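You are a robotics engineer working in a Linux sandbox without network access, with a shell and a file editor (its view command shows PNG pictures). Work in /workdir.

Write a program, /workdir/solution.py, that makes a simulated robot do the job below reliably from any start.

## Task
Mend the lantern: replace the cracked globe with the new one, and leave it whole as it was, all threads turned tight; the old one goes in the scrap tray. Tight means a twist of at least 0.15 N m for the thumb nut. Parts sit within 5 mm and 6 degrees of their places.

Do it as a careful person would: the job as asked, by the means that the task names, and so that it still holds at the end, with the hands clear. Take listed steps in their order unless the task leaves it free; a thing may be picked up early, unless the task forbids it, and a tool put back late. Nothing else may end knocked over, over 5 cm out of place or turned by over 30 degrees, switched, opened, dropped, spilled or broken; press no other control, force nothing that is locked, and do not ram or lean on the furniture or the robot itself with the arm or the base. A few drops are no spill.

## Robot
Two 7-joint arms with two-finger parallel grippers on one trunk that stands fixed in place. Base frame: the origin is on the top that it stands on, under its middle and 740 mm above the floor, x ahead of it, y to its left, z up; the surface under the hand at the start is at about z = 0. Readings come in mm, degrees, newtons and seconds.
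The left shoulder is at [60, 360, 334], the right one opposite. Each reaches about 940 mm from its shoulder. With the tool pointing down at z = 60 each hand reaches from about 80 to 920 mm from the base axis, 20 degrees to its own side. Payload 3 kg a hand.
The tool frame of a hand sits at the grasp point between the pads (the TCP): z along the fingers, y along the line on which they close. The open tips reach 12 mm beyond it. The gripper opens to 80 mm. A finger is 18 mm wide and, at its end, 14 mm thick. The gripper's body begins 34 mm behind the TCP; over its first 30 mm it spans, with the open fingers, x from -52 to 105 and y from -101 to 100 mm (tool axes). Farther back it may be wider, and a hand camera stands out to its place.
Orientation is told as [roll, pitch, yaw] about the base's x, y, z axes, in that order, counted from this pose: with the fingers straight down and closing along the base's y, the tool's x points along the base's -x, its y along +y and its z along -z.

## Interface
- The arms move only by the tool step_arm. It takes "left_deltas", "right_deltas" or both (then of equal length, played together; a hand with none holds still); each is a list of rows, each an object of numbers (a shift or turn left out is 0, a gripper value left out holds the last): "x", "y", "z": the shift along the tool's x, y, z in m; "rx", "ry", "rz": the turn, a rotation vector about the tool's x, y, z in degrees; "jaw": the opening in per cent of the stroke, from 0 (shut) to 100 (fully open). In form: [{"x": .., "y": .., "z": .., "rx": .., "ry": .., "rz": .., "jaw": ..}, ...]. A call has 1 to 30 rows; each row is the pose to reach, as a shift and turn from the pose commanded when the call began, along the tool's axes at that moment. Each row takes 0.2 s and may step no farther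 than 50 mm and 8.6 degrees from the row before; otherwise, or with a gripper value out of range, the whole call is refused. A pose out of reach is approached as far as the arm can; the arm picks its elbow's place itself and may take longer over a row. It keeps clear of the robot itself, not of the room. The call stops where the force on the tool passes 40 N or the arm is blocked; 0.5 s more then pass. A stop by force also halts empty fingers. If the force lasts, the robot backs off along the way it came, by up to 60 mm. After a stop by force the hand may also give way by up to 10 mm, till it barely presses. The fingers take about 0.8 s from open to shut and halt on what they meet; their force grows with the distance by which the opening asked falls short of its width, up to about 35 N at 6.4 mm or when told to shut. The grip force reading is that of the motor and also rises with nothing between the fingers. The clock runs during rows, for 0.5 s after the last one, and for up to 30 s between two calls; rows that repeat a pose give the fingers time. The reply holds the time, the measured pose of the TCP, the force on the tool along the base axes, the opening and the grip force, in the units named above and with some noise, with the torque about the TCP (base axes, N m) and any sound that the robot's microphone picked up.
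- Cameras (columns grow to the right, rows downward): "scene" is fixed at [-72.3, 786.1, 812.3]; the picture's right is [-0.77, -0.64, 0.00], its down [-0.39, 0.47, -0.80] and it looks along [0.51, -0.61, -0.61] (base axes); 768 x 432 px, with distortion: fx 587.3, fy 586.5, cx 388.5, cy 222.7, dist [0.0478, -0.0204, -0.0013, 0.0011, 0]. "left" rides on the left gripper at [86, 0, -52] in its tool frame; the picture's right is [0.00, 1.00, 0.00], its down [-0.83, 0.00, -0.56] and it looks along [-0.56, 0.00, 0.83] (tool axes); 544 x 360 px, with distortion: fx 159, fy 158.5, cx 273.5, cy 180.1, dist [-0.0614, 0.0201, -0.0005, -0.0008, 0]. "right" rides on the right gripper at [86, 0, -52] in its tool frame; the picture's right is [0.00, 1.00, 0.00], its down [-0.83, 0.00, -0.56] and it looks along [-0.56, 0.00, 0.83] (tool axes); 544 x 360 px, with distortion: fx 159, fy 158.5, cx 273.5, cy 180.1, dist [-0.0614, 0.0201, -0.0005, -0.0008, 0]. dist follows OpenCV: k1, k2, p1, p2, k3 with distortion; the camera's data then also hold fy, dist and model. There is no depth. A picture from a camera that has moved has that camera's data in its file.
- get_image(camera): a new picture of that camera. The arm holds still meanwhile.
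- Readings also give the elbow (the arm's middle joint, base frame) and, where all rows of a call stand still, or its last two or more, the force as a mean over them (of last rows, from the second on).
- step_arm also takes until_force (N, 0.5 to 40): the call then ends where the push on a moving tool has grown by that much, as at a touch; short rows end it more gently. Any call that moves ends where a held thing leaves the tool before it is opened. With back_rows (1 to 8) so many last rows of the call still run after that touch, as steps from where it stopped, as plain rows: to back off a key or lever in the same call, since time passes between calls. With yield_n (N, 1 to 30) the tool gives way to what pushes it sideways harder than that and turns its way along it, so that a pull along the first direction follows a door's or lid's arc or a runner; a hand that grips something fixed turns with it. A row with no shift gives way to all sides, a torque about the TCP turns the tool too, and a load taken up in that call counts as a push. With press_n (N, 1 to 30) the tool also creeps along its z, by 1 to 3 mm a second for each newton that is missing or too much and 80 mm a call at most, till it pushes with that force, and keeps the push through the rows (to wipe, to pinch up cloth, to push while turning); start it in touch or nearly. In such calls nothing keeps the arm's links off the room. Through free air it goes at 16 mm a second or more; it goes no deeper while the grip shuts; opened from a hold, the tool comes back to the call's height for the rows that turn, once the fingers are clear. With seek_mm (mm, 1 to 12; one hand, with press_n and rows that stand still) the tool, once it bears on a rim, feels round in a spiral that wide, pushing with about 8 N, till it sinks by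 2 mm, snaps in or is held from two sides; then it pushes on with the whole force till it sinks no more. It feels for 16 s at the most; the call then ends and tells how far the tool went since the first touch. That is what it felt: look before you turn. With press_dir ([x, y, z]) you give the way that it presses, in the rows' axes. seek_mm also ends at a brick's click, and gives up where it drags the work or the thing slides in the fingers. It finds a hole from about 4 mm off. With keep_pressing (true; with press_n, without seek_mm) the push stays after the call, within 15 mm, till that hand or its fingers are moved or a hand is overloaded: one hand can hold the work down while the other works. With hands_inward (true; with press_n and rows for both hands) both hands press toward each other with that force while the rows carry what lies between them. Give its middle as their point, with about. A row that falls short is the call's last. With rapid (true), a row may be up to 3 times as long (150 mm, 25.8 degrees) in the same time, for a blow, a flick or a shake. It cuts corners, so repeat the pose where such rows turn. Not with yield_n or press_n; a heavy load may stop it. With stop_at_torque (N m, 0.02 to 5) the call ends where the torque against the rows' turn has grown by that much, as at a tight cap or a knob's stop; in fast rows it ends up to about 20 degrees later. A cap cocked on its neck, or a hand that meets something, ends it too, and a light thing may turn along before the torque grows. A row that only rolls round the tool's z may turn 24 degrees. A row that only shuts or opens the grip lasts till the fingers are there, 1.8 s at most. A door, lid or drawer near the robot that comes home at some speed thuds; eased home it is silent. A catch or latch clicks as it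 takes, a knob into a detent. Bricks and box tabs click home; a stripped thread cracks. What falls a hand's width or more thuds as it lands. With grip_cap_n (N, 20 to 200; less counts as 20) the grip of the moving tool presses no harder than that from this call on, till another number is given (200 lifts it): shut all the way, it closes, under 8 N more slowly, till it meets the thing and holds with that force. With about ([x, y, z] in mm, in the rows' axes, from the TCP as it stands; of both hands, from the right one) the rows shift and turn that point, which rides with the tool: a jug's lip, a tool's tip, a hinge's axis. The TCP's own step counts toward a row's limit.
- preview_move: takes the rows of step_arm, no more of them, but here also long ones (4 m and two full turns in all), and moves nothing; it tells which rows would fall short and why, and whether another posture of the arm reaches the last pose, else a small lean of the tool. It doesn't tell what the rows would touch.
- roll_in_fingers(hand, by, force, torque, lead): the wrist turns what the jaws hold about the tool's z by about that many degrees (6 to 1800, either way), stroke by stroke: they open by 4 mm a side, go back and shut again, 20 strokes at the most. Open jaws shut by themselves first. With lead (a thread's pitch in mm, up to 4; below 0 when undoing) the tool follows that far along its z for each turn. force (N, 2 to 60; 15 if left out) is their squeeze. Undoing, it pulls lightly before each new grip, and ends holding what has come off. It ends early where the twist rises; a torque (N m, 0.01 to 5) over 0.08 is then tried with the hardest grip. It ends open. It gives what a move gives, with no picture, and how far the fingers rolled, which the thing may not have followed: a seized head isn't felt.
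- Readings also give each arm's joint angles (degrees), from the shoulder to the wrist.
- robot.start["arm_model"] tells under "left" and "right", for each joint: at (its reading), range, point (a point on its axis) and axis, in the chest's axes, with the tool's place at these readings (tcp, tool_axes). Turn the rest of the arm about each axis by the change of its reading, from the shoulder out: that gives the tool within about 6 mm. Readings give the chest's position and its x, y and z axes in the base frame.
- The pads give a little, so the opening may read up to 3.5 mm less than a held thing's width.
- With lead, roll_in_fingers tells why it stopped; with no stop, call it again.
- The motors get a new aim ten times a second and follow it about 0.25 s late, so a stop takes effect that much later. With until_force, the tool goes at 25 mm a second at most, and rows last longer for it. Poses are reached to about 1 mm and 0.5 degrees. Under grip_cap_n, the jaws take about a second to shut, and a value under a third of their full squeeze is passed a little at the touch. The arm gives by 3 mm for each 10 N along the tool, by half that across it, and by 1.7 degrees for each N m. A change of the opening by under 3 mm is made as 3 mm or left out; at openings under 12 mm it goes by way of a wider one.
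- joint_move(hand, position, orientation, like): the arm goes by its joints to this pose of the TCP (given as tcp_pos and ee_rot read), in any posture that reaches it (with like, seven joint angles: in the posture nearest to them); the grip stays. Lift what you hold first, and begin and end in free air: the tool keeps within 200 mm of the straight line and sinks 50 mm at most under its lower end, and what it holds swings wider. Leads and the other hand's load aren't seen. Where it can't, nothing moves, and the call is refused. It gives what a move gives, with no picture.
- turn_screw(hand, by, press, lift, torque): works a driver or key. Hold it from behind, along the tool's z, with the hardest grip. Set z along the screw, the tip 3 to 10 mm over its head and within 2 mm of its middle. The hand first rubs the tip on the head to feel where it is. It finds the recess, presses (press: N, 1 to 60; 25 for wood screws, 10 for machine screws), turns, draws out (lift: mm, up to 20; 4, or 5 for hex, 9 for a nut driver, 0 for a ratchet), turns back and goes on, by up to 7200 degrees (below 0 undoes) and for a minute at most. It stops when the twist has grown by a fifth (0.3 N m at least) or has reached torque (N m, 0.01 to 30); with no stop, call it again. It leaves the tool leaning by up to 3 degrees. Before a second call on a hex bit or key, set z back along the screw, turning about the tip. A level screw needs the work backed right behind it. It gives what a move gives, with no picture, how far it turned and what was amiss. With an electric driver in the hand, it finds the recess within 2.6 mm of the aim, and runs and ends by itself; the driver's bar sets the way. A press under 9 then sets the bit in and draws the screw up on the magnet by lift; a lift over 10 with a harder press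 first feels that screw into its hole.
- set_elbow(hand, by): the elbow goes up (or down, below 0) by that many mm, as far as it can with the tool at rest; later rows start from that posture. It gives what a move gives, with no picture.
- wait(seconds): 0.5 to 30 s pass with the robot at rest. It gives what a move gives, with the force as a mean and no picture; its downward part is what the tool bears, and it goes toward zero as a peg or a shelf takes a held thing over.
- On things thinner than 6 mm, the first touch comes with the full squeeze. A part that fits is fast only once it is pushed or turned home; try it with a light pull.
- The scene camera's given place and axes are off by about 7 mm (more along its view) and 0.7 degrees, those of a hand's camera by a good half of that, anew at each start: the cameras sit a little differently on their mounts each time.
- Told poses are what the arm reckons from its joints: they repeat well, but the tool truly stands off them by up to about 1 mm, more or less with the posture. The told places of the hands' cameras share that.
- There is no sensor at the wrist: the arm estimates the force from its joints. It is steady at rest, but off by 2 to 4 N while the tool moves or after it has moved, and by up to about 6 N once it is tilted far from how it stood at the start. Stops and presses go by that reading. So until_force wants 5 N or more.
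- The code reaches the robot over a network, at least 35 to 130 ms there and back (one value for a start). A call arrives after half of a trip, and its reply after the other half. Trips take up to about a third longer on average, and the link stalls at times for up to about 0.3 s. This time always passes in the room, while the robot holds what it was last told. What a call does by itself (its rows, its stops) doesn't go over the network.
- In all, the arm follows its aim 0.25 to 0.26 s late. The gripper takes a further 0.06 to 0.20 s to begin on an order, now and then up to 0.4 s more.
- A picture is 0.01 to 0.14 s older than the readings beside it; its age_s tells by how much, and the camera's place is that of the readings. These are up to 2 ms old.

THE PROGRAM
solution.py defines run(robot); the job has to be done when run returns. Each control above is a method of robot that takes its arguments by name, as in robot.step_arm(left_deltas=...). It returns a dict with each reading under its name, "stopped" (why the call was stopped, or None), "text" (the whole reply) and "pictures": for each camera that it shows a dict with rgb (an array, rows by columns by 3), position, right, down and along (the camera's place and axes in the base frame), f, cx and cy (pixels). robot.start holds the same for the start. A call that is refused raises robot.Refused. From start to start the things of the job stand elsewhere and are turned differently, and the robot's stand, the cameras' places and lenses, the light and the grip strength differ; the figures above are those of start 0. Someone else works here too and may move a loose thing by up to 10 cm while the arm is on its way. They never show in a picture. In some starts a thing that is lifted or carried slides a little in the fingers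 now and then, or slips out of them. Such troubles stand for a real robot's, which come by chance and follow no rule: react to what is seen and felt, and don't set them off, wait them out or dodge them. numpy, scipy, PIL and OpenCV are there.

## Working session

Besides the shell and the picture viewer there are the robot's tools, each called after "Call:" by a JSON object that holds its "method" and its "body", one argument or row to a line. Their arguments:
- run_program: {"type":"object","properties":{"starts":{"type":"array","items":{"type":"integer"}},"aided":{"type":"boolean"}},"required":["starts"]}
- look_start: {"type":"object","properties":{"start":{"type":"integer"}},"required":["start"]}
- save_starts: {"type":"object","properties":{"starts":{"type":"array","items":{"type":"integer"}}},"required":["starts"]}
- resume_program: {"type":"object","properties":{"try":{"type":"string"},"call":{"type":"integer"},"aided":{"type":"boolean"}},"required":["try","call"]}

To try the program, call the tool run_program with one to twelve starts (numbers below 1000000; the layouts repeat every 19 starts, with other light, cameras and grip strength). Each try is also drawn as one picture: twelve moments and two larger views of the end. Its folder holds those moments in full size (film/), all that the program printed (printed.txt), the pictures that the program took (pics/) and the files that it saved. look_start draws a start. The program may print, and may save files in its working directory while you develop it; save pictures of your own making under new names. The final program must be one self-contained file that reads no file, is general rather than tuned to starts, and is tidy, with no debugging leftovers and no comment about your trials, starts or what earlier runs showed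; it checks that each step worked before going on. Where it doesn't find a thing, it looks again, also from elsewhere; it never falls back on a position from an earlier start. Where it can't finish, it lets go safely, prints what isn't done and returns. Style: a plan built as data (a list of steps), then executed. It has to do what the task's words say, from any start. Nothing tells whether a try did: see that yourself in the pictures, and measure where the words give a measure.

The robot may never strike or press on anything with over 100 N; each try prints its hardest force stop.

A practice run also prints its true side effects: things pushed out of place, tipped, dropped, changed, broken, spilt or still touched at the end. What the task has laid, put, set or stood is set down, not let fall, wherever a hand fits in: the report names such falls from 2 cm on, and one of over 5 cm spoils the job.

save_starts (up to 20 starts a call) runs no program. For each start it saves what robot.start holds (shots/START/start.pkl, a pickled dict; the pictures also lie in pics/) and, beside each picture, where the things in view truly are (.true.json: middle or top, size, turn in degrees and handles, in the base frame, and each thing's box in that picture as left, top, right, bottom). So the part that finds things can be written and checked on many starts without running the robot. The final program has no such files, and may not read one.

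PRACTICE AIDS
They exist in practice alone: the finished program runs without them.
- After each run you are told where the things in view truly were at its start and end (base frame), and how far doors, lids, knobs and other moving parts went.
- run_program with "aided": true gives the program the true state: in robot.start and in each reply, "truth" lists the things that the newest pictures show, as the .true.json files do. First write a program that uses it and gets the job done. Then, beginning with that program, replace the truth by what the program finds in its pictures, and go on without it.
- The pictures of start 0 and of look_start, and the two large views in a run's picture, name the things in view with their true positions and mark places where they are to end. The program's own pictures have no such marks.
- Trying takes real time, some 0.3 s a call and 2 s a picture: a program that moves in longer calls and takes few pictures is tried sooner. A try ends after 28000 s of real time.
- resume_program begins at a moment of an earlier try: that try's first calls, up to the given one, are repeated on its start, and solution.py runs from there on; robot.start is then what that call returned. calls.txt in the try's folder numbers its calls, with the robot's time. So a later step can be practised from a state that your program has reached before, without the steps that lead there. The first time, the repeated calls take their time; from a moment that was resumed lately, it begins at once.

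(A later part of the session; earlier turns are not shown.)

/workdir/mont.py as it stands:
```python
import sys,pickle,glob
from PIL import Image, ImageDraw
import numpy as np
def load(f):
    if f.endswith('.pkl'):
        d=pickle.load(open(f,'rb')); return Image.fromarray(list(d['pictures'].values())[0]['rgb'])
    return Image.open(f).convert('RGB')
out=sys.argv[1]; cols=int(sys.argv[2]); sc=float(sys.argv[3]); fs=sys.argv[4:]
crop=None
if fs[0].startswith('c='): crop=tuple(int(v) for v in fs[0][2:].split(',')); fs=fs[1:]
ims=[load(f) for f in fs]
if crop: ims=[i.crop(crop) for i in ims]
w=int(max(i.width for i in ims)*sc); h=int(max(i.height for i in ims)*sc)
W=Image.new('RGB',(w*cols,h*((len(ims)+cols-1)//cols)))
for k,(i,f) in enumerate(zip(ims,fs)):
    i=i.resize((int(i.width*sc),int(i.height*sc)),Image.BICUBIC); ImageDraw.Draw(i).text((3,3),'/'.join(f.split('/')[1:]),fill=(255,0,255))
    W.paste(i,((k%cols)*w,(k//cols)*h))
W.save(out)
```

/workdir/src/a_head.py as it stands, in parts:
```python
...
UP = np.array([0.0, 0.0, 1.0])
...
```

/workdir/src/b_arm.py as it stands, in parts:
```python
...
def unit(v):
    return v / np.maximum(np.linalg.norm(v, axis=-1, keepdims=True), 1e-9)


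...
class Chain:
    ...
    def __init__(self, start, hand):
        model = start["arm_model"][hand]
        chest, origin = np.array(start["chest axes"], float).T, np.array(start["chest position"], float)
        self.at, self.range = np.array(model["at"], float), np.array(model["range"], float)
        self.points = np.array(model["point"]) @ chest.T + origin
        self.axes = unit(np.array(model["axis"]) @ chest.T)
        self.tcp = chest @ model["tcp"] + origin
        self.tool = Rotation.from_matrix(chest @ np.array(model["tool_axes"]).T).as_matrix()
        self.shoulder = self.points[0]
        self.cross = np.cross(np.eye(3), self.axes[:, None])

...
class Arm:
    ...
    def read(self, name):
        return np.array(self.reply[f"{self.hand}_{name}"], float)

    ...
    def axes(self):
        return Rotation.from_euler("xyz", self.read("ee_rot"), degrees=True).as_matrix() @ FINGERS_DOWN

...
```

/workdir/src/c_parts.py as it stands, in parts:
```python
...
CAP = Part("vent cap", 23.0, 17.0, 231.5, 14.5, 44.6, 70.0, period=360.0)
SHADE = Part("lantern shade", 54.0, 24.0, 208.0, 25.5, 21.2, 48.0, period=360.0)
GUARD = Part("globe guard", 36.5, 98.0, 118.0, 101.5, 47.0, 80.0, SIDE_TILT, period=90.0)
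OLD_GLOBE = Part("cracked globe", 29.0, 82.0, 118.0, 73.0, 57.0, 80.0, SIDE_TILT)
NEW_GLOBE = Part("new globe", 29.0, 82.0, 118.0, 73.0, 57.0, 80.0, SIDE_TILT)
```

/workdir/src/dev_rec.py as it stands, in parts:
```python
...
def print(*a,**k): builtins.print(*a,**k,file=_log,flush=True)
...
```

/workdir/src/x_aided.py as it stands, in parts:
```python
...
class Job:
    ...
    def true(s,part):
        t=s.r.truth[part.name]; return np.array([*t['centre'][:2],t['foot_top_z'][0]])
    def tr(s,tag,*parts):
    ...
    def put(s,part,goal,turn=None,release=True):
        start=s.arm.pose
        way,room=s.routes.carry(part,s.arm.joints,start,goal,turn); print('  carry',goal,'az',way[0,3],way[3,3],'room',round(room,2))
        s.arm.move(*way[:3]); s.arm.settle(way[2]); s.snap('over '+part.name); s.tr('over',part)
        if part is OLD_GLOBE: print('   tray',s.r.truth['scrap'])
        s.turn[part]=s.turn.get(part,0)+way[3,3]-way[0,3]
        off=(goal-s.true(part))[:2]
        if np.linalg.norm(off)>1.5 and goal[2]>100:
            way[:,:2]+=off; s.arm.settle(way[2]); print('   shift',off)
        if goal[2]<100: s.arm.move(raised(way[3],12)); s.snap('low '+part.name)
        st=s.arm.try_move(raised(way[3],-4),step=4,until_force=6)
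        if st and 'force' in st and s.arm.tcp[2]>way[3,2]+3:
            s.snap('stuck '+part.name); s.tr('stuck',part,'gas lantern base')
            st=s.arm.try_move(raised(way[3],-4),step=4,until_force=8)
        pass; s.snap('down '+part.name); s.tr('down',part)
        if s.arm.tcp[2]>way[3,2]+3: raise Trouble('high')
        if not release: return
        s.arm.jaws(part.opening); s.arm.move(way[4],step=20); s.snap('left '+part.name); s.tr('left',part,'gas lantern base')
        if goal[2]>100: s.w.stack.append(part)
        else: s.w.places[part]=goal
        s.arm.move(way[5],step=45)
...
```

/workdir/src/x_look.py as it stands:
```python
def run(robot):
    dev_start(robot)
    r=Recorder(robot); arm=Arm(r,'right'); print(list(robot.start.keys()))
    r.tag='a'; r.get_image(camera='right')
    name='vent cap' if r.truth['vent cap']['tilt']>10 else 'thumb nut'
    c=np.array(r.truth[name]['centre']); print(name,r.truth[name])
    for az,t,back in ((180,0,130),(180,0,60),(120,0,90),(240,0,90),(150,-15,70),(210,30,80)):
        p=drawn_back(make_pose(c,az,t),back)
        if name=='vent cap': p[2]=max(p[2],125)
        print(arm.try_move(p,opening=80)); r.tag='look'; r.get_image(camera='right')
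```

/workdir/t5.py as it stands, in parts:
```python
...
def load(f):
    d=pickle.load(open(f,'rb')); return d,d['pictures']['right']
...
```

View /workdir/tmp/m.png

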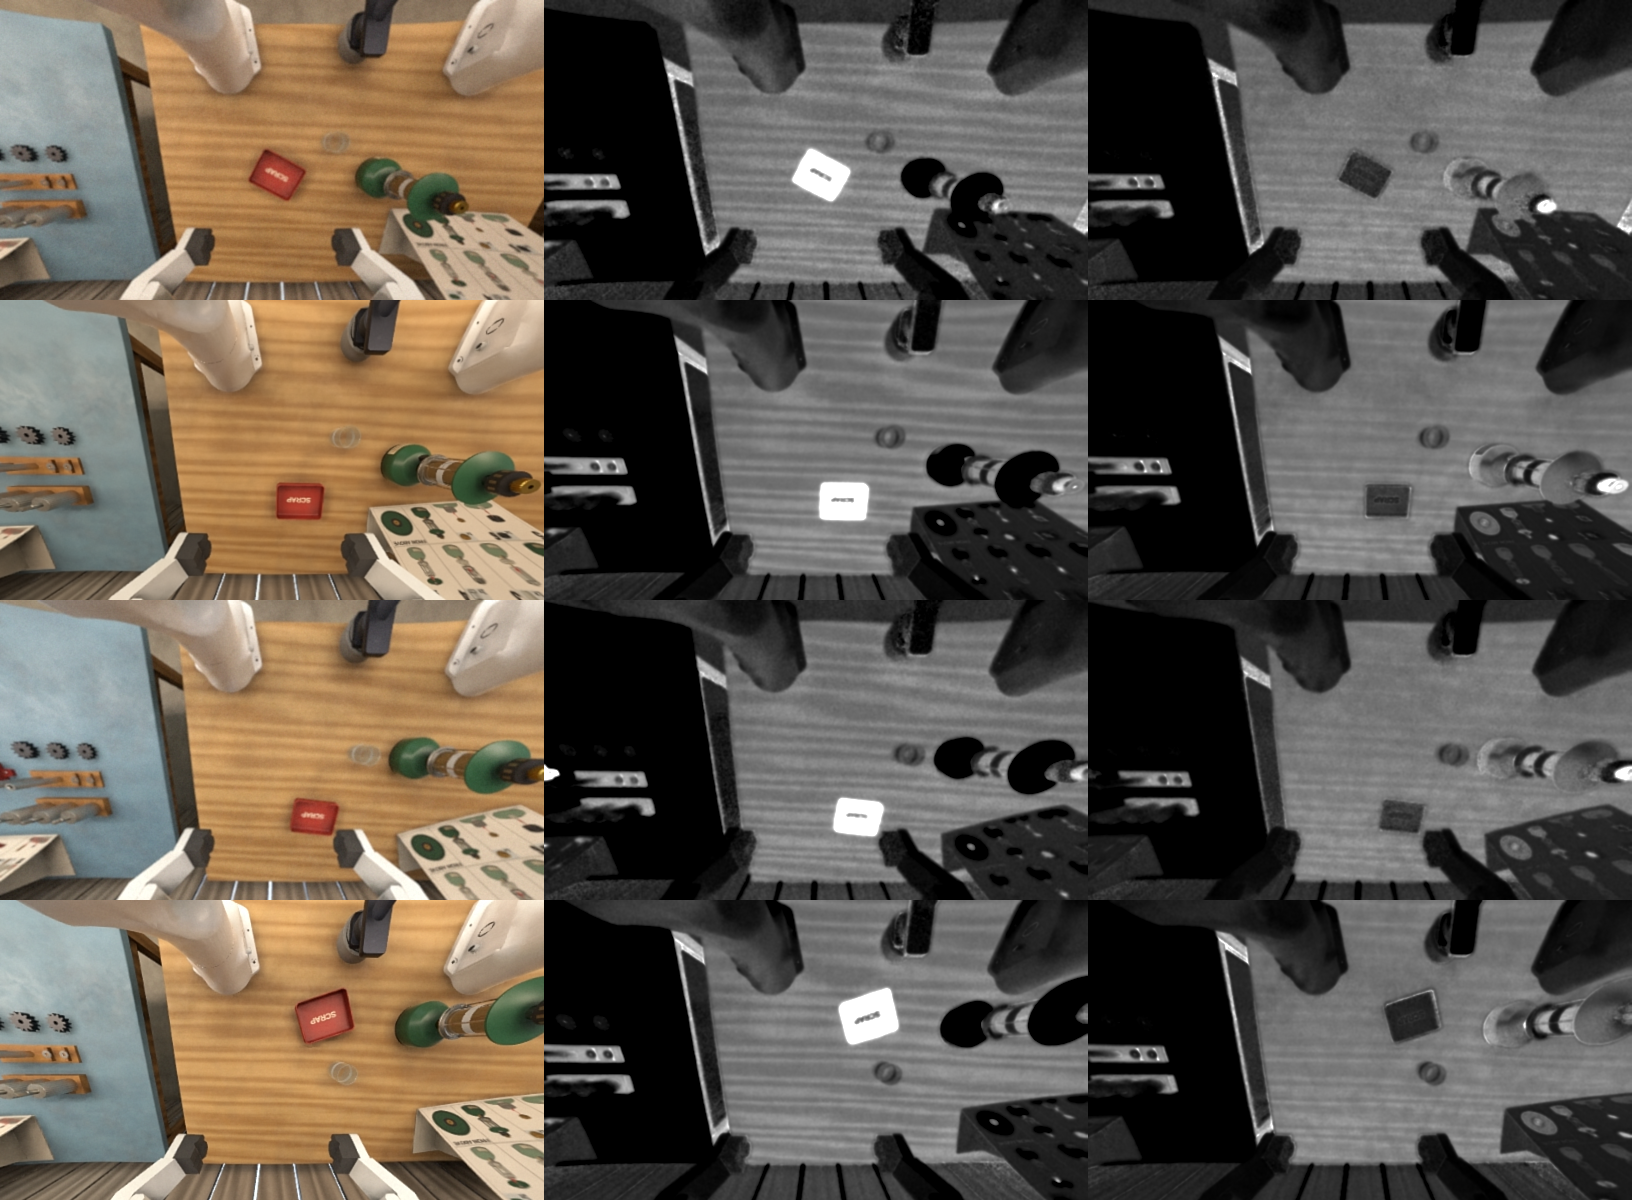

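```bash
cd /workdir; cat > src/e_view.py <<'E'
# ---------------------------------------------------------------- pictures

@dataclass(frozen=True)
class Lie:
    """How a round thing lies: the middle of its foot, and the direction from foot to top."""
    foot: np.ndarray
    axis: np.ndarray

    @property
    def lean(self):
        return float(np.degrees(np.arccos(np.clip(self.axis[2], -1, 1))))

    def at(self, height):
        return self.foot + height * self.axis


def standing(foot):
    return Lie(np.array(foot, float), UP)


class View:
    """A picture of the hand's camera. `mount` (shift, turn) corrects the camera's told place."""

    def __init__(self, picture, arm, mount):
        self.picture, self.mount = picture, mount
        self.position = np.array(picture["position"], float)
        self.axes = np.column_stack([picture[name] for name in ("right", "down", "along")])
        rgb = cv2.GaussianBlur(picture["rgb"].astype(np.float32), (0, 0), 0.7)
        log = np.log(rgb + 4)
        self.hue = log[..., :2] - log[..., 1:]
        wood = unit(np.array([1.0, 0.72, 0.45], np.float32))
        plain = rgb - 0.6 * (rgb @ wood)[..., None] * wood
        self.slopes = [cv2.Sobel(plain, cv2.CV_32F, *order) / 8 for order in ((1, 0), (0, 1))]
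        self.open = np.ones(rgb.shape[:2], np.float32)
        self.hide_hand(arm)

    def hide(self, points):
        corners = cv2.convexHull(self.project(points).clip(-500, 1000).astype(np.int32))
        cv2.fillConvexPoly(self.open, corners, 0)

    def hide_hand(self, arm):
        def box(*spans):
            return arm.tcp + np.array(np.meshgrid(*spans)).reshape(3, -1).T @ arm.axes.T

        for side in (-1, 1):
            inner = arm.width / 2
            tip = box((-11, 11), side * np.array([inner - 1, inner + 16]), (-10, 13))
            self.hide(tip)
            self.hide(np.vstack([box((-11, 11), side * np.array([inner + 1, inner + 17]), (-8, 8)),
                                 box((-12, 14), side * np.array([inner + 4, inner + 42]), (-36, -30))]))
        self.open[HAND_ROW:] = 0

    def project(self, points, mount=None):
        """Column and row of points; far off the picture for those behind the camera."""
        mount = self.mount if mount is None else mount
        ray = (points - self.position) @ self.axes - mount[..., :3]
        ray = ray - np.cross(np.radians(mount[..., 3:]), ray)
        x, y = np.moveaxis((ray[..., :2] / ray[..., 2:].clip(1e-3)).clip(-3, 3), -1, 0)
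        picture = self.picture
        k1, k2, p1, p2, k3 = picture["dist"]
        r2 = x * x + y * y
        gain = 1 + r2 * (k1 + r2 * (k2 + r2 * k3))
        column = picture["cx"] + picture["f"] * (x * gain + 2 * p1 * x * y + p2 * (r2 + 2 * x * x))
        row = picture["cy"] + picture["fy"] * (y * gain + 2 * p2 * x * y + p1 * (r2 + 2 * y * y))
        return np.where(ray[..., 2:] > 1, np.stack([column, row], -1), -1000)

    @staticmethod
    def sample(image, pixels):
        flat = pixels.reshape(-1, 2).astype(np.float32)
        grid = np.pad(flat, ((0, 1024 - len(flat) % 1024), (0, 0))).reshape(-1, 1024, 2)
        values = cv2.remap(image, grid, None, cv2.INTER_LINEAR).reshape(-1, *image.shape[2:])
        return values[:len(flat)].reshape(pixels.shape[:-1] + image.shape[2:])

    def edge(self, pixels, normals):
        """How much more the colour changes along the normals than across them."""
        gx, gy = (self.sample(slope, pixels) for slope in self.slopes)
        nx, ny = normals[..., :1], normals[..., 1:]
        return (np.linalg.norm(gx * nx + gy * ny, axis=-1) - np.linalg.norm(gy * nx - gx * ny, axis=-1)).clip(0)


class Match:
    """Lays the circles of a round shape onto the edges in some views.

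    A try is 11 numbers: a shift of the foot along `basis`, a turn about the first two directions
    of the basis, and a change of the camera's mount.
    """

    def __init__(self, views, shape, lie, basis=None):
        self.views, self.lie = views, lie
        self.basis = np.eye(3) if basis is None else basis
        first = unit(np.cross(lie.axis, np.eye(3)[np.abs(lie.axis).argmin()]))
        points, tangents = [], []
        for radius, height in shape.circles:
            angle = np.linspace(0, 2 * np.pi, int(np.clip(2 * radius, 16, 60)), endpoint=False)[:, None]
            outward = np.cos(angle) * first + np.sin(angle) * np.cross(lie.axis, first)
            points.append(height * lie.axis + radius * outward)
            tangents.append(np.cross(lie.axis, outward))
        points, tangents = np.vstack(points), np.vstack(tangents)
        shown = [~self.covered(shape, points, view) for view in views]
        self.outlines = [np.stack([points[keep], points[keep] + tangents[keep] / 10]) for keep in shown]

    def covered(self, shape, points, view):
        """Which points the shape itself hides from the camera."""
        toward = unit(view.position - self.lie.foot - points)
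        ray = points[:, None] + np.geomspace(1, 260, 50)[:, None] * toward[:, None]
        height = ray @ self.lie.axis
        radius = np.linalg.norm(ray - height[..., None] * self.lie.axis, axis=-1)
        inside = np.zeros(height.shape, bool)
        for low, high, low_radius, high_radius, bore in shape.solids:
            wall = np.interp(height, [low, high], [low_radius, high_radius])
            inside |= (height > low) & (height < high) & (radius < wall) & (radius >= bore)
        return inside.any(1)

    def placed(self, tries):
        turns = Rotation.from_rotvec(tries[:, 3:5] @ self.basis[:2], degrees=True).as_matrix()
        return self.lie.foot + tries[:, :3] @ self.basis, turns

    def trace(self, tries):
        """For each view: the view, pixels and normals of the outline (tries by points by 2)."""
        feet, turns = self.placed(tries)
        for view, outline in zip(self.views, self.outlines):
            points = feet[:, None] + outline[:, None] @ turns.transpose(0, 2, 1)
            pixels, ahead = view.project(points, view.mount + tries[:, None, 5:])
            yield view, pixels, unit(ahead - pixels)[..., ::-1] * [1, -1]

    def scores(self, tries):
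        """The share of the outline in sight that lies on an edge."""
        total, count = 0.0, 15.0
        for view, pixels, normals in self.trace(tries):
            seen, edge = view.sample(view.open, pixels), view.edge(pixels, normals)
            total, count = total + (seen * edge / (edge + 2.5)).sum(1), count + seen.sum(1)
        return total / count

    def scan(self, *spans):
        """The best try of a grid over the first numbers, and its score."""
        grid = np.array(np.meshgrid(*spans), float).reshape(len(spans), -1).T
        tries = np.pad(grid, ((0, 0), (0, 11 - len(spans))))
        scores = self.scores(tries)
        return tries[scores.argmax()], scores.max()

    def refine(self, first, spread, reaches=(2.5, 2, 1.5, 1.5)):
        """Draw the outline to the nearest edges; `spread` tells how far each number may stray."""
        spread = np.pad(np.array(spread, float), (0, 11 - len(spread)))
        now = first
        for reach in reaches:
            offsets = np.arange(-reach, reach + 0.1, 0.25)
            slopes, misses, weights = [], [], []
            for view, pixels, normals in self.trace(now + np.vstack([np.zeros(11), np.eye(11) / 100])):
                normal = normals[0]
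                across = pixels[0, :, None] + offsets[:, None] * normal[:, None]
                edge = view.edge(across, normal[:, None]) * view.sample(view.open, across)
                best = (edge * np.exp(-0.25 * (offsets / reach) ** 2)).argmax(1)
                peak = edge.max(1) * (np.abs(offsets[best]) < reach - 0.1)
                slopes.append(100 * ((pixels[1:] - pixels[0]) * normal).sum(-1).T * spread)
                misses.append(offsets[best])
                weights.append(peak / (peak + 4) * view.sample(view.open, pixels[0]))
            slope, miss, weight = map(np.concatenate, (slopes, misses, weights))
            strayed, step = (now - first) / spread.clip(1e-9), np.zeros(11)
            for scale in (2.0, 1.0, 0.6, 0.4):
                trust = weight / (1 + ((miss - slope @ step) / scale) ** 2) ** 2
                step = np.linalg.solve(slope.T * trust @ slope + np.eye(11), slope.T * trust @ miss - strayed)
            now = now + step * spread
        return now

    def result(self, best):
        """The lie of a try, and its score."""
        feet, turns = self.placed(best[None])
        return Lie(feet[0], turns[0] @ self.lie.axis), float(self.scores(best[None])[0])


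E
cat > off.py <<'E'
import pickle,glob,sys,os
import numpy as np
from types import SimpleNamespace as NS
np.set_printoptions(precision=2,suppress=True,linewidth=200)
def build(*names):
    src=''.join(open(f'/workdir/src/{n}.py').read() for n in names)
    import types; m=types.ModuleType('sol'); sys.modules['sol']=m; exec(compile(src,'sol','exec'),m.__dict__); return m.__dict__
def fake_arm(d,G):
    a=G['Arm'].__new__(G['Arm']); a.hand='right'; a.reply=d; return a
def snaps(run,pat): return [pickle.load(open(f,'rb')) for f in sorted(glob.glob(f'/workdir/runs/{run}/snap_*{pat}*.pkl'))]
def truth(d,n):
    for t in d['truth']:
        if t['name']==n: return t
def draw(G,view,match=None,x=None,crop=(172,90,372,310),sc=4,mask=False,txt=''):
    import cv2
    im=view.picture['rgb'].copy()
    if mask: im=(im*(0.6+0.4*view.open[...,None])).astype(np.uint8)
    l,t,r,b=crop; im=cv2.resize(im[t:b,l:r],None,fx=sc,fy=sc,interpolation=cv2.INTER_CUBIC)
    if match is not None:
        for v,p,n in match.trace(x[None]):
            if v is view:
                for u in p[0]: cv2.circle(im,(int(round((u[0]-l+.5)*sc-.5)),int(round((u[1]-t+.5)*sc-.5))),1,(0,255,255),-1)
    cv2.putText(im,txt,(3,14),0,0.5,(255,0,255),1)
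    return im
def sheet(ims,cols,out='/workdir/tmp/m.png'):
    import cv2
    h=max(i.shape[0] for i in ims); w=max(i.shape[1] for i in ims)
    W=np.zeros((h*((len(ims)+cols-1)//cols),w*cols,3),np.uint8)
    for k,i in enumerate(ims): W[(k//cols)*h:(k//cols)*h+i.shape[0],(k%cols)*w:(k%cols)*w+i.shape[1]]=i
    cv2.imwrite(out,W[...,::-1])
E
cat > t6.py <<'E'
from off import *
G=build('a_head','b_arm','c_parts','e_view'); G['HAND_ROW']=292; globals().update({k:v for k,v in G.items() if not k.startswith('__')})
L=NS(circles=[(12.5,262.2),(2.8,262.2),(23,248.5),(54,209),(64,8)],solids=[(253,262.1,12.5,12.5,0),(231,248.4,23,23,0),(209.1,222,53.9,11,0),(118,208,36,36,0),(8.1,60,63.9,60,0)])
ims=[]
for s in range(101,113):
    ds=snaps(f'010_start{s}','calib'); views=[View(d['pictures']['right'],fake_arm(d,G),np.zeros(6)) for d in ds]
    c=np.array([*truth(ds[0],'thumb nut')['centre'][:2],0.])
    m=Match(views,L,standing(c))
    x=m.refine(np.zeros(11),[5,5,0,0,0,4,4,4,.5,.5,.5],(8,6,4,3,2,1.5,1.5))
    print(s,x[:2],x[5:],m.result(x)[1])
    if s in(101,106): ims+=[draw(G,v,m,x,mask=True,crop=(140,70,410,330),sc=2) for v in views]
sheet(ims,3)
E
python3 t6.py
```

```text
101 [-1.16 -0.32] [ 0.87  1.28 -4.13  0.34 -0.07 -0.07] 0.6755942610802774
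102 [-0.32 -2.02] [-1.16  1.71  7.43  0.56 -0.2  -0.11] 0.7128694762412798
103 [-1.31 -0.67] [ 2.01  4.19 -1.84  0.22  0.14  0.03] 0.693863597607458
104 [-0.63 -1.18] [ 3.96  4.15 -1.71  0.79  0.14 -0.02] 0.7108738279839204
105 [ 1.28 -1.9 ] [ 0.37  1.25 -1.66  0.43 -0.16 -0.12] 0.7017742495438571
106 [0.05 1.29] [ 3.98  4.64 -8.53  0.85  0.01 -0.11] 0.7428306879668803
107 [ 1.43 -0.22] [ 4.03 -1.    0.69  0.5   0.09 -0.05] 0.7155213162144429Traceback (most recent call last):
  File "/workdir/t6.py", line 7, in <module>
    c=np.array([*truth(ds[0],'thumb nut')['centre'][:2],0.])
                       ~~^^^
IndexError: list index out of range
```

View /workdir/tmp/m.png

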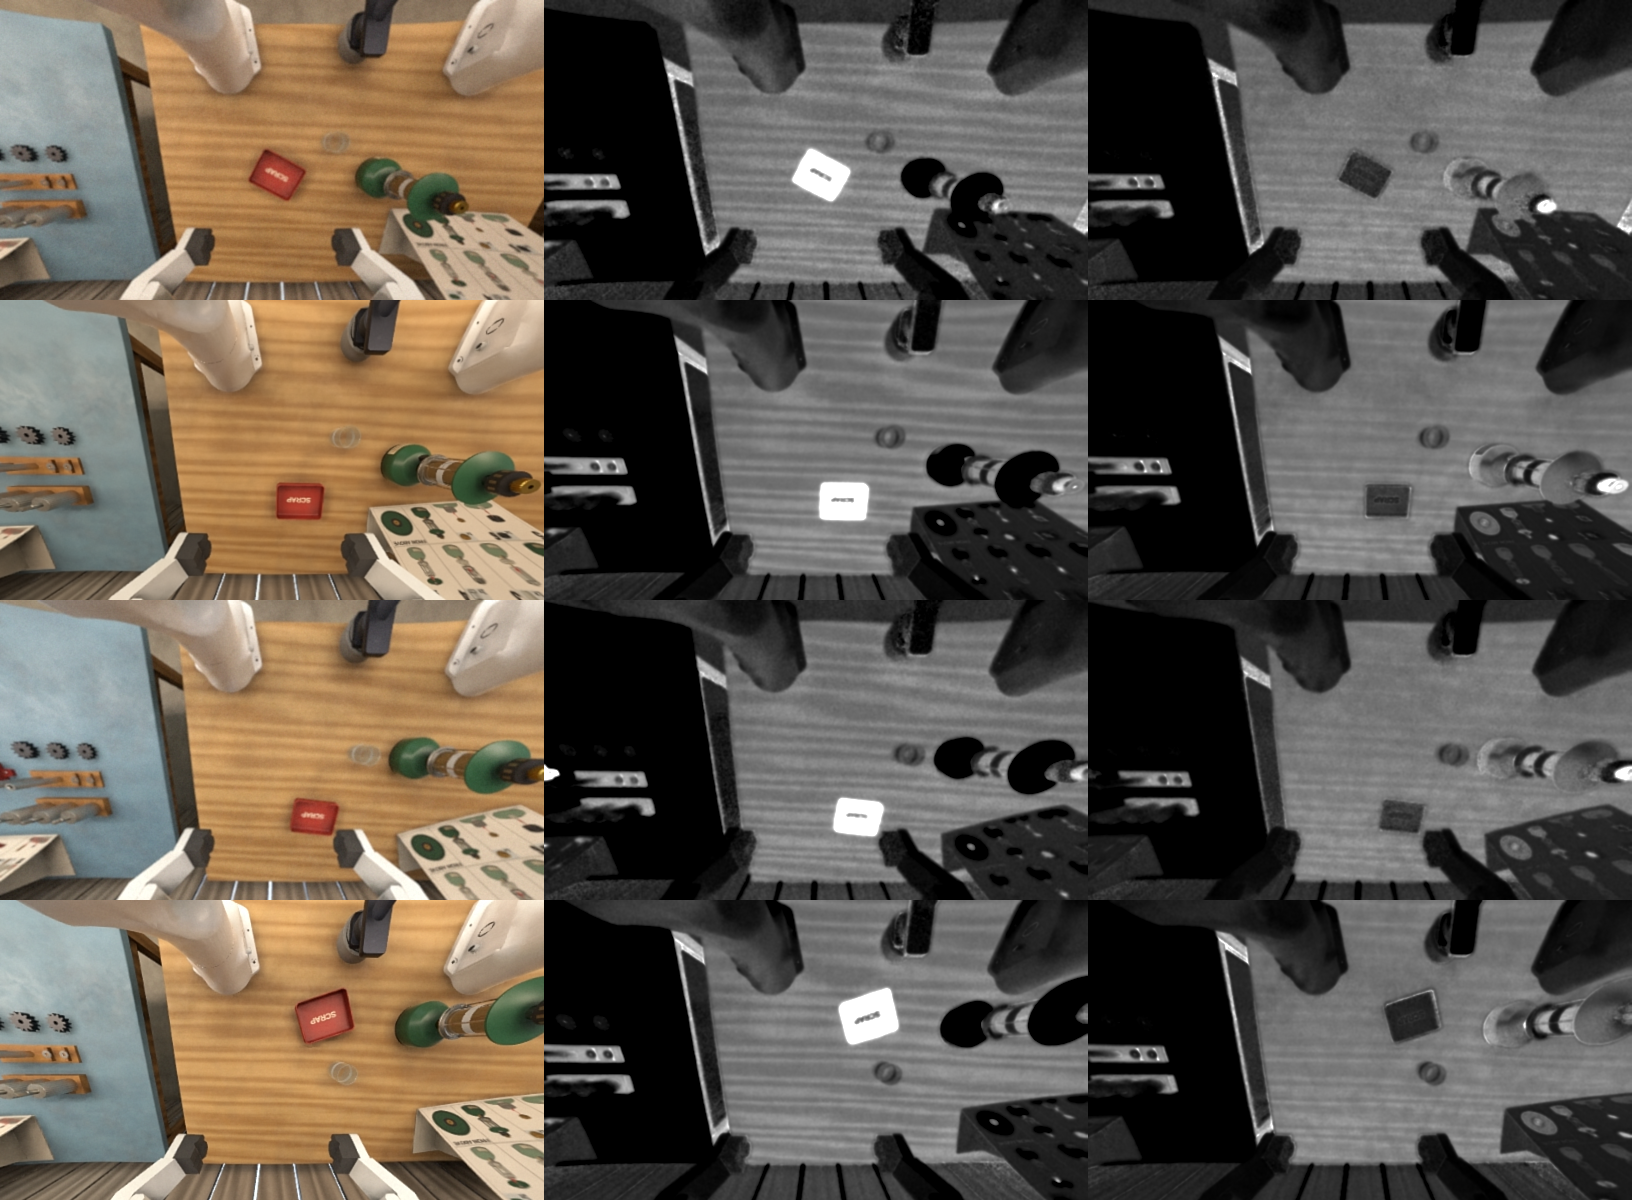

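```bash
cd /workdir; sed -i 's/for s in range(101,113):/for s in (101,102,103,104,105,106,107,110,111,112):/' t6.py; python3 t6.py | tail -3; python3 mont.py tmp/m2.png 4 1.5 c=136,40,408,310 $(ls runs/010_start110/snap_0{47,48,49,52,53,56,60,62}*)
```

```text
110 [-0.61 -0.82] [-3.58  0.55  5.41  0.31  0.01  0.1 ] 0.7067382919544823
111 [-1.28  0.34] [-2.44  1.63  3.32  0.35  0.29  0.28] 0.6837174104435186
112 [ 0.13 -1.01] [ 1.    0.45 -0.07  0.5  -0.33 -0.26] 0.715714306280075
```

View /workdir/tmp/m.png

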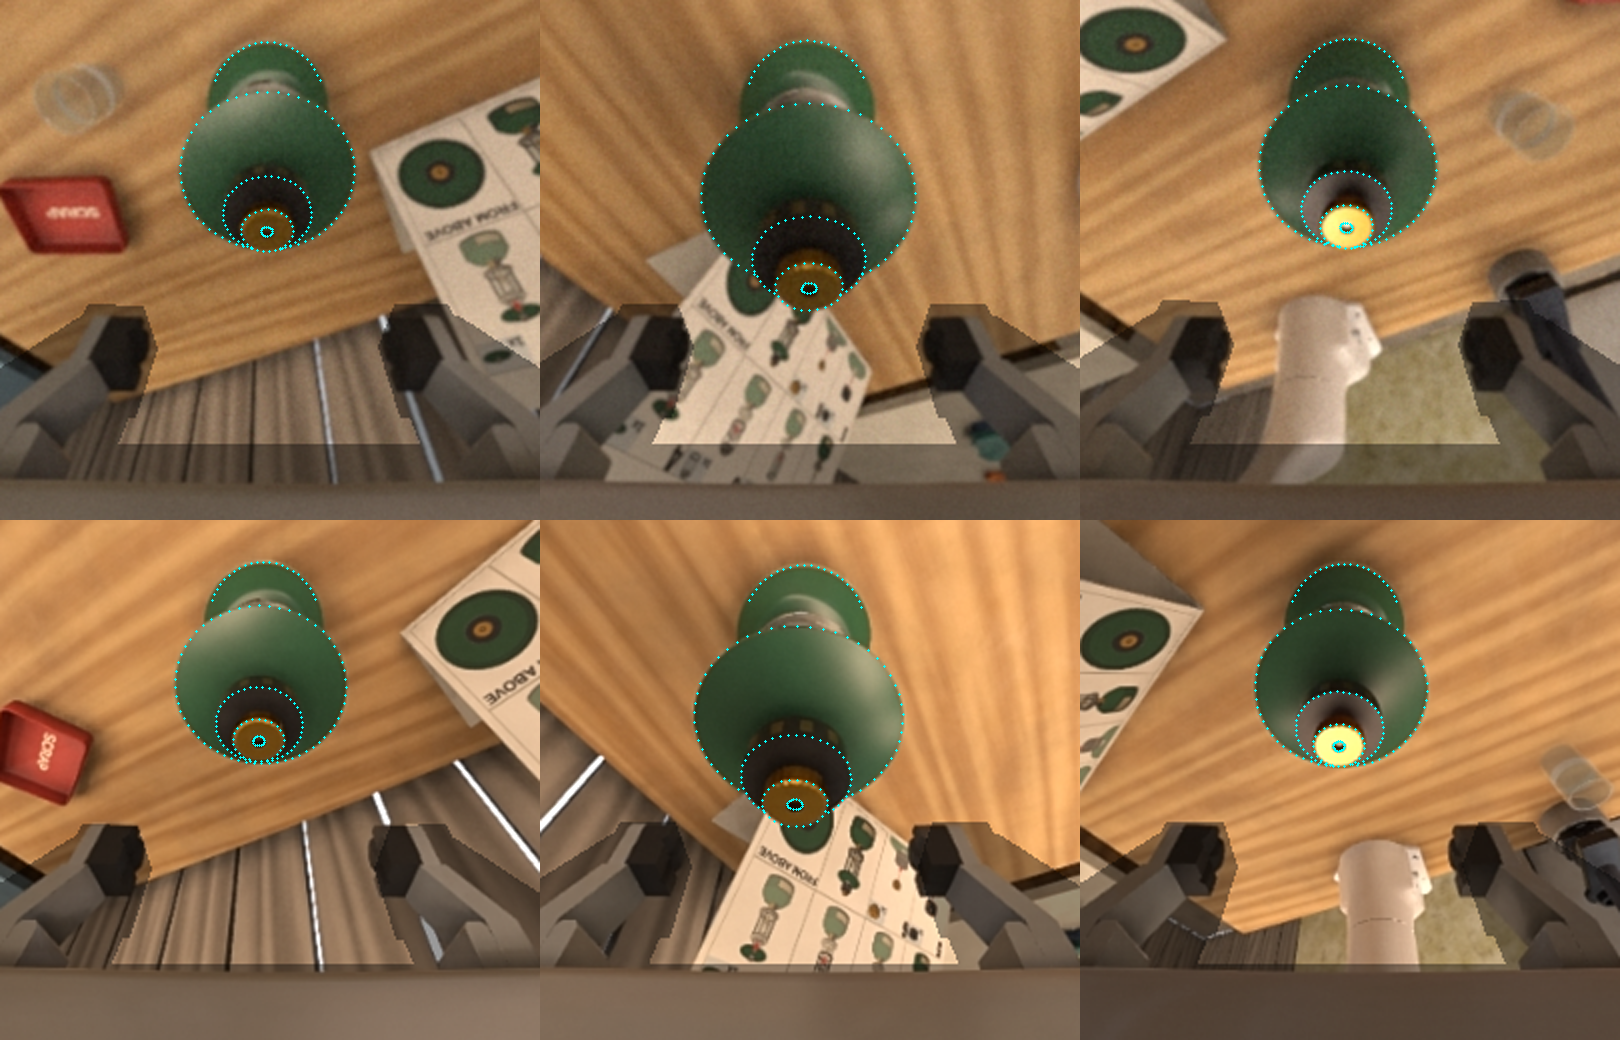

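```bash
cd /workdir; cat > t7.py <<'E'
from off import *
import cv2
G=build('a_head','b_arm','c_parts','e_view'); G['HAND_ROW']=292; globals().update({k:v for k,v in G.items() if not k.startswith('__')})
L=NS(circles=[(12.5,262.2),(2.8,262.2),(23,248.5),(54,209)],solids=[(253,262.1,12.5,12.5,0),(231,248.4,23,23,0),(209.1,222,53.9,11,0)])
mounts={}
for s in (101,102,103,104,105,106,107,110,111,112):
    ds=snaps(f'010_start{s}','calib')+snaps(f'010_start{s}','survey')+snaps(f'010_start{s}','_0[0-9]_*')
    ds+=[pickle.load(open(f,'rb')) for f in sorted(glob.glob(f'runs/010_start{s}/snap_00[678]*'))]
    views=[View(d['pictures']['right'],fake_arm(d,G),np.zeros(6)) for d in ds]
    c=np.array([*truth(ds[0],'thumb nut')['centre'][:2],0.])
    m=Match(views,L,standing(c))
    x=m.refine(np.zeros(11),[5,5,0,0,0,4,4,4,.5,.5,.5],(8,6,4,3,2,1.5,1.5))
    print(s,len(ds),x[:2],x[5:],m.result(x)[1]); mounts[s]=x[5:]
pickle.dump(mounts,open('tmp/mounts.pkl','wb'))
def profile(name,pats,rmax,h0,h1,step,base=False):
    R,H=np.meshgrid(np.arange(0.5,rmax,step),np.arange(h1,h0,-step)); acc=0;n=0
    ang=np.linspace(0,2*np.pi,48,endpoint=False); o=np.stack([np.cos(ang),np.sin(ang),0*ang],-1); t=np.stack([-np.sin(ang),np.cos(ang),0*ang],-1)
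    for s in (101,106,107,110):
        for pat in pats:
            for d in snaps(f'010_start{s}',pat):
                T=truth(d,name)
                if T is None or (not base and T['foot_top_z'][0]>10): continue
                v=View(d['pictures']['right'],fake_arm(d,G),mounts[s]); c=np.array([*T['centre'][:2],0 if base else T['foot_top_z'][0]])
                P=c+R[...,None,None]*o+H[...,None,None]*UP
                u=v.project(P); nn=unit(v.project(P+t/10)-u)[...,::-1]*[1,-1]
                e=v.edge(u,nn); w=v.sample(v.open,u); acc=acc+(w*e/(e+4)).sum(-1); n=n+w.sum(-1)
    S=acc/(n+1e-9); mx=ndimage.maximum_filter(S,size=int(2.5/step)*2+1)
    pk=np.argwhere((S==mx)&(S>0.2)); print(name,sorted([(round(S[i,j],2),R[i,j],H[i,j]) for i,j in pk],reverse=True)[:9].__repr__().replace('np.float64','').replace('np.float32',''))
    im=(S/S.max()*255).astype(np.uint8); k=700/im.shape[0] if h1-h0>60 else 300/im.shape[1]
    return cv2.cvtColor(cv2.resize(im,None,fx=k,fy=k),cv2.COLOR_GRAY2RGB)
ims=[profile('gas lantern base',['hover-cracked*','near-cracked*','lift-cracked','hover-new','near-new','left-cracked'],75,-10,270,1,True),
 profile('globe guard',['left-globe-g','near-globe-g','at-globe-g','low-globe-g'],45,-6,106,.5),
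 profile('new globe',['near-new','at-new','hover-new','calib'],40,-6,90,.5),
 profile('lantern shade',['left-lantern','near-lantern','at-lantern','over-globe'],60,-5,30,.5),
 profile('vent cap',['left-vent','near-vent','at-vent','left-lant'],28,-5,22,.25),
 profile('thumb nut',['left-thumb','near-thumb','at-thumb','left-vent'],16,-4,18,.25)]
sheet(ims,6)
E
python3 t7.py
```

```text
101 9 [-1.21 -0.38] [ 0.74 -0.92 -3.88 -0.35 -0.04 -0.06] 0.6853243096791731
102 9 [-0.29 -1.99] [-1.06  0.38  7.61  0.09 -0.24 -0.13] 0.7173937131082374
103 9 [-1.36 -0.83] [ 1.95  2.85 -2.16 -0.27  0.17 -0.  ] 0.6905990884721245
104 9 [-0.58 -1.29] [ 4.53  2.54 -1.9   0.21 -0.07  0.21] 0.7320613624794478
105 9 [ 1.28 -1.89] [ 0.5  -0.64 -1.54 -0.22 -0.18 -0.3 ] 0.7170639653464324
106 9 [0.05 1.27] [ 4.49  2.82 -8.56  0.25 -0.17  0.03] 0.7295636309854396
107 9 [ 1.43 -0.25] [ 5.07 -2.67  0.91 -0.1  -0.29  0.22] 0.7305568270357256
110 9 [-0.57 -0.87] [-3.91 -0.41  5.67 -0.02  0.11 -0.06] 0.7218100222337398
111 9 [-1.26  0.21] [-2.89  0.06  3.37 -0.2   0.45  0.46] 0.6787401987172769
112 9 [ 0.2  -0.96] [ 1.26 -1.21 -0.01 -0.08 -0.38 -0.52] 0.7390289637883387
gas lantern base [((0.64), (41.5), np.int64(117)), ((0.52), (26.5), np.int64(118)), ((0.51), (63.5), np.int64(49)), ((0.5), (30.5), np.int64(197)), ((0.5), (27.5), np.int64(112)), ((0.48), (26.5), np.int64(123)), ((0.46), (32.5), np.int64(184)), ((0.45), (35.5), np.int64(161)), ((0.45), (2.5), np.int64(259))]
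globe guard [((0.74), (36.5), (86.0)), ((0.74), (21.0), (96.5)), ((0.55), (20.5), (84.0)), ((0.54), (37.0), (6.0)), ((0.54), (23.5), (81.0)), ((0.5), (36.0), (-3.5)), ((0.5), (32.0), (5.5)), ((0.49), (34.5), (14.5)), ((0.47), (43.0), (65.5))]
new globe [((0.44), (29.5), (81.5)), ((0.43), (29.0), (33.0)), ((0.41), (31.5), (42.0)), ((0.41), (28.5), (49.0)), ((0.36), (26.0), (41.0)), ((0.34), (22.0), (58.0)), ((0.31), (26.5), (-3.0)), ((0.3), (23.0), (23.5))]
lantern shade [((0.72), (54.0), (2.0)), ((0.58), (11.0), (23.5)), ((0.55), (3.0), (22.0)), ((0.4), (2.5), (28.5)), ((0.25), (11.0), (10.0)), ((0.23), (29.0), (30.0)), ((0.21), (0.5), (5.0))]
vent cap [((0.58), (22.75), (17.0)), ((0.45), (3.25), (16.0)), ((0.34), (23.25), (1.0)), ((0.33), (24.75), (4.0))]
thumb nut [((0.67), (3.0), (14.0)), ((0.58), (11.25), (14.25)), ((0.32), (7.5), (8.0)), ((0.29), (4.0), (4.0)), ((0.28), (0.5), (7.0)), ((0.26), (0.5), (-3.75))]
```

View /workdir/tmp/m.png

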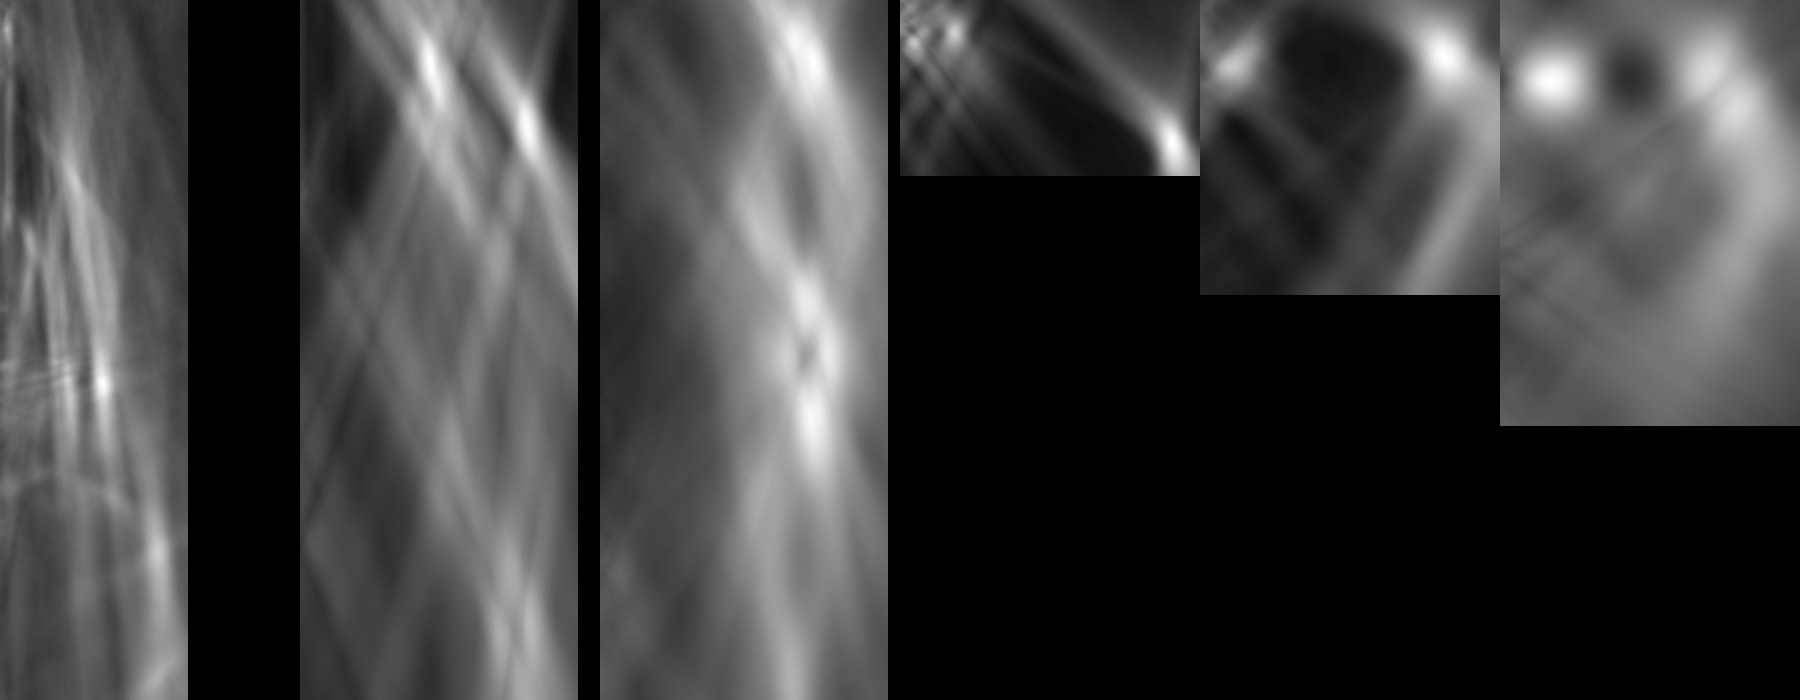

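```bash
cd /workdir; cat > t8.py <<'E'
from off import *
import cv2
G=build('a_head','b_arm','c_parts','e_view'); G['HAND_ROW']=300; globals().update({k:v for k,v in G.items() if not k.startswith('__')})
mounts=pickle.load(open('tmp/mounts.pkl','rb'))
S={'thumb nut':NS(circles=[(3,14),(12,14),(12.5,5),(7,0),(3,0)],solids=[(5,13.9,12.4,12.4,0),(0.1,5,6.9,6.9,0)]),
'vent cap':NS(circles=[(3.5,17),(23,17),(23,0),(3.5,0)],solids=[(0.1,16.9,22.9,22.9,0)]),
'lantern shade':NS(circles=[(54,2),(11,24),(3.5,24)],solids=[(2,12,53.9,11,0),(12,23.9,10.9,10.9,0)]),
'globe guard':NS(circles=[(21,98),(24,98),(36.5,86),(36.5,3),(32,3)],solids=[(84,97.9,23.9,23.9,21.1),(82,85.9,36.4,36.4,21)]),
'new globe':NS(circles=[(29,82),(29,35),(29,47),(29,0)],solids=[]),
'gas lantern base':NS(circles=[(41.5,117),(64,49),(64,0),(2.5,258)],solids=[(0,49,63.9,63.9,0),(49,80,63.9,45,0),(112,116.9,41.4,41.4,0)])}
ims=[]
for s,pat,k,n,crop in ((110,'at-thumb',1,'thumb nut',(237,200,307,290)),(106,'lift-thumb',1,'thumb nut',(237,200,307,290)),(110,'lift-vent',1,'vent cap',(222,180,322,300)),(106,'at-lantern',1,'lantern shade',(222,180,322,300)),
  (110,'near-globe-g',1,'globe guard',(222,140,322,260)),(106,'at-globe-g',1,'globe guard',(202,150,342,310)),(110,'near-new',0,'new globe',(222,130,322,250)),(101,'at-new',0,'new globe',(202,150,342,310)),
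  (106,'left-cracked',0,'gas lantern base',None),(110,'hover-new',0,'gas lantern base',None),(106,'survey',0,'gas lantern base',None),(106,'lift-cracked',0,'gas lantern base',(237,220,307,300))):
    d=snaps(f'010_start{s}',pat)[k]; T=truth(d,n); v=View(d['pictures']['right'],fake_arm(d,G),mounts[s])
    c=np.array([*T['centre'][:2],T['centre'][2]-T['size'][2]/2]); m=Match([v],S[n],standing(c)); x=m.refine(np.zeros(11),[1,1,1e-3+(c[2]>5)]); print(n,x[:3],m.result(x)[1])
    if crop is None:
        u=v.project(c+UP*70); l=int(np.clip(u[0]-70,0,404)); t=int(np.clip(u[1]-70,0,220)); crop=(l,t,l+140,t+140)
    ims.append(draw(G,v,m,x,crop=crop,sc=420/(crop[2]-crop[0])))
sheet(ims,4)
E
python3 t8.py
```

```text
thumb nut [-0.01 -0.18 -0.  ] 0.48017886698875234
thumb nut [-0.41  0.66 -0.44] 0.5609446703132782
vent cap [-0.88  0.87  0.03] 0.5549418147155887
lantern shade [-0.79  1.28 -0.  ] 0.5938921164978896
globe guard [-0.9   0.16  0.  ] 0.5786368371874646
globe guard [0.53 1.2  0.  ] 0.7025407368970427
new globe [-0.85 -1.08  0.  ] 0.5033289863490739
new globe [-0.58 -0.53  0.  ] 0.4454976565012039
gas lantern base [0.12 0.35 0.  ] 0.5738671343947598
gas lantern base [-1.28  0.82  0.  ] 0.6421257767103555
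gas lantern base [-0.25  0.09 -0.  ] 0.5982477174448387
gas lantern base [ 0.36  0.13 -0.  ] 0.5262014507695553
```

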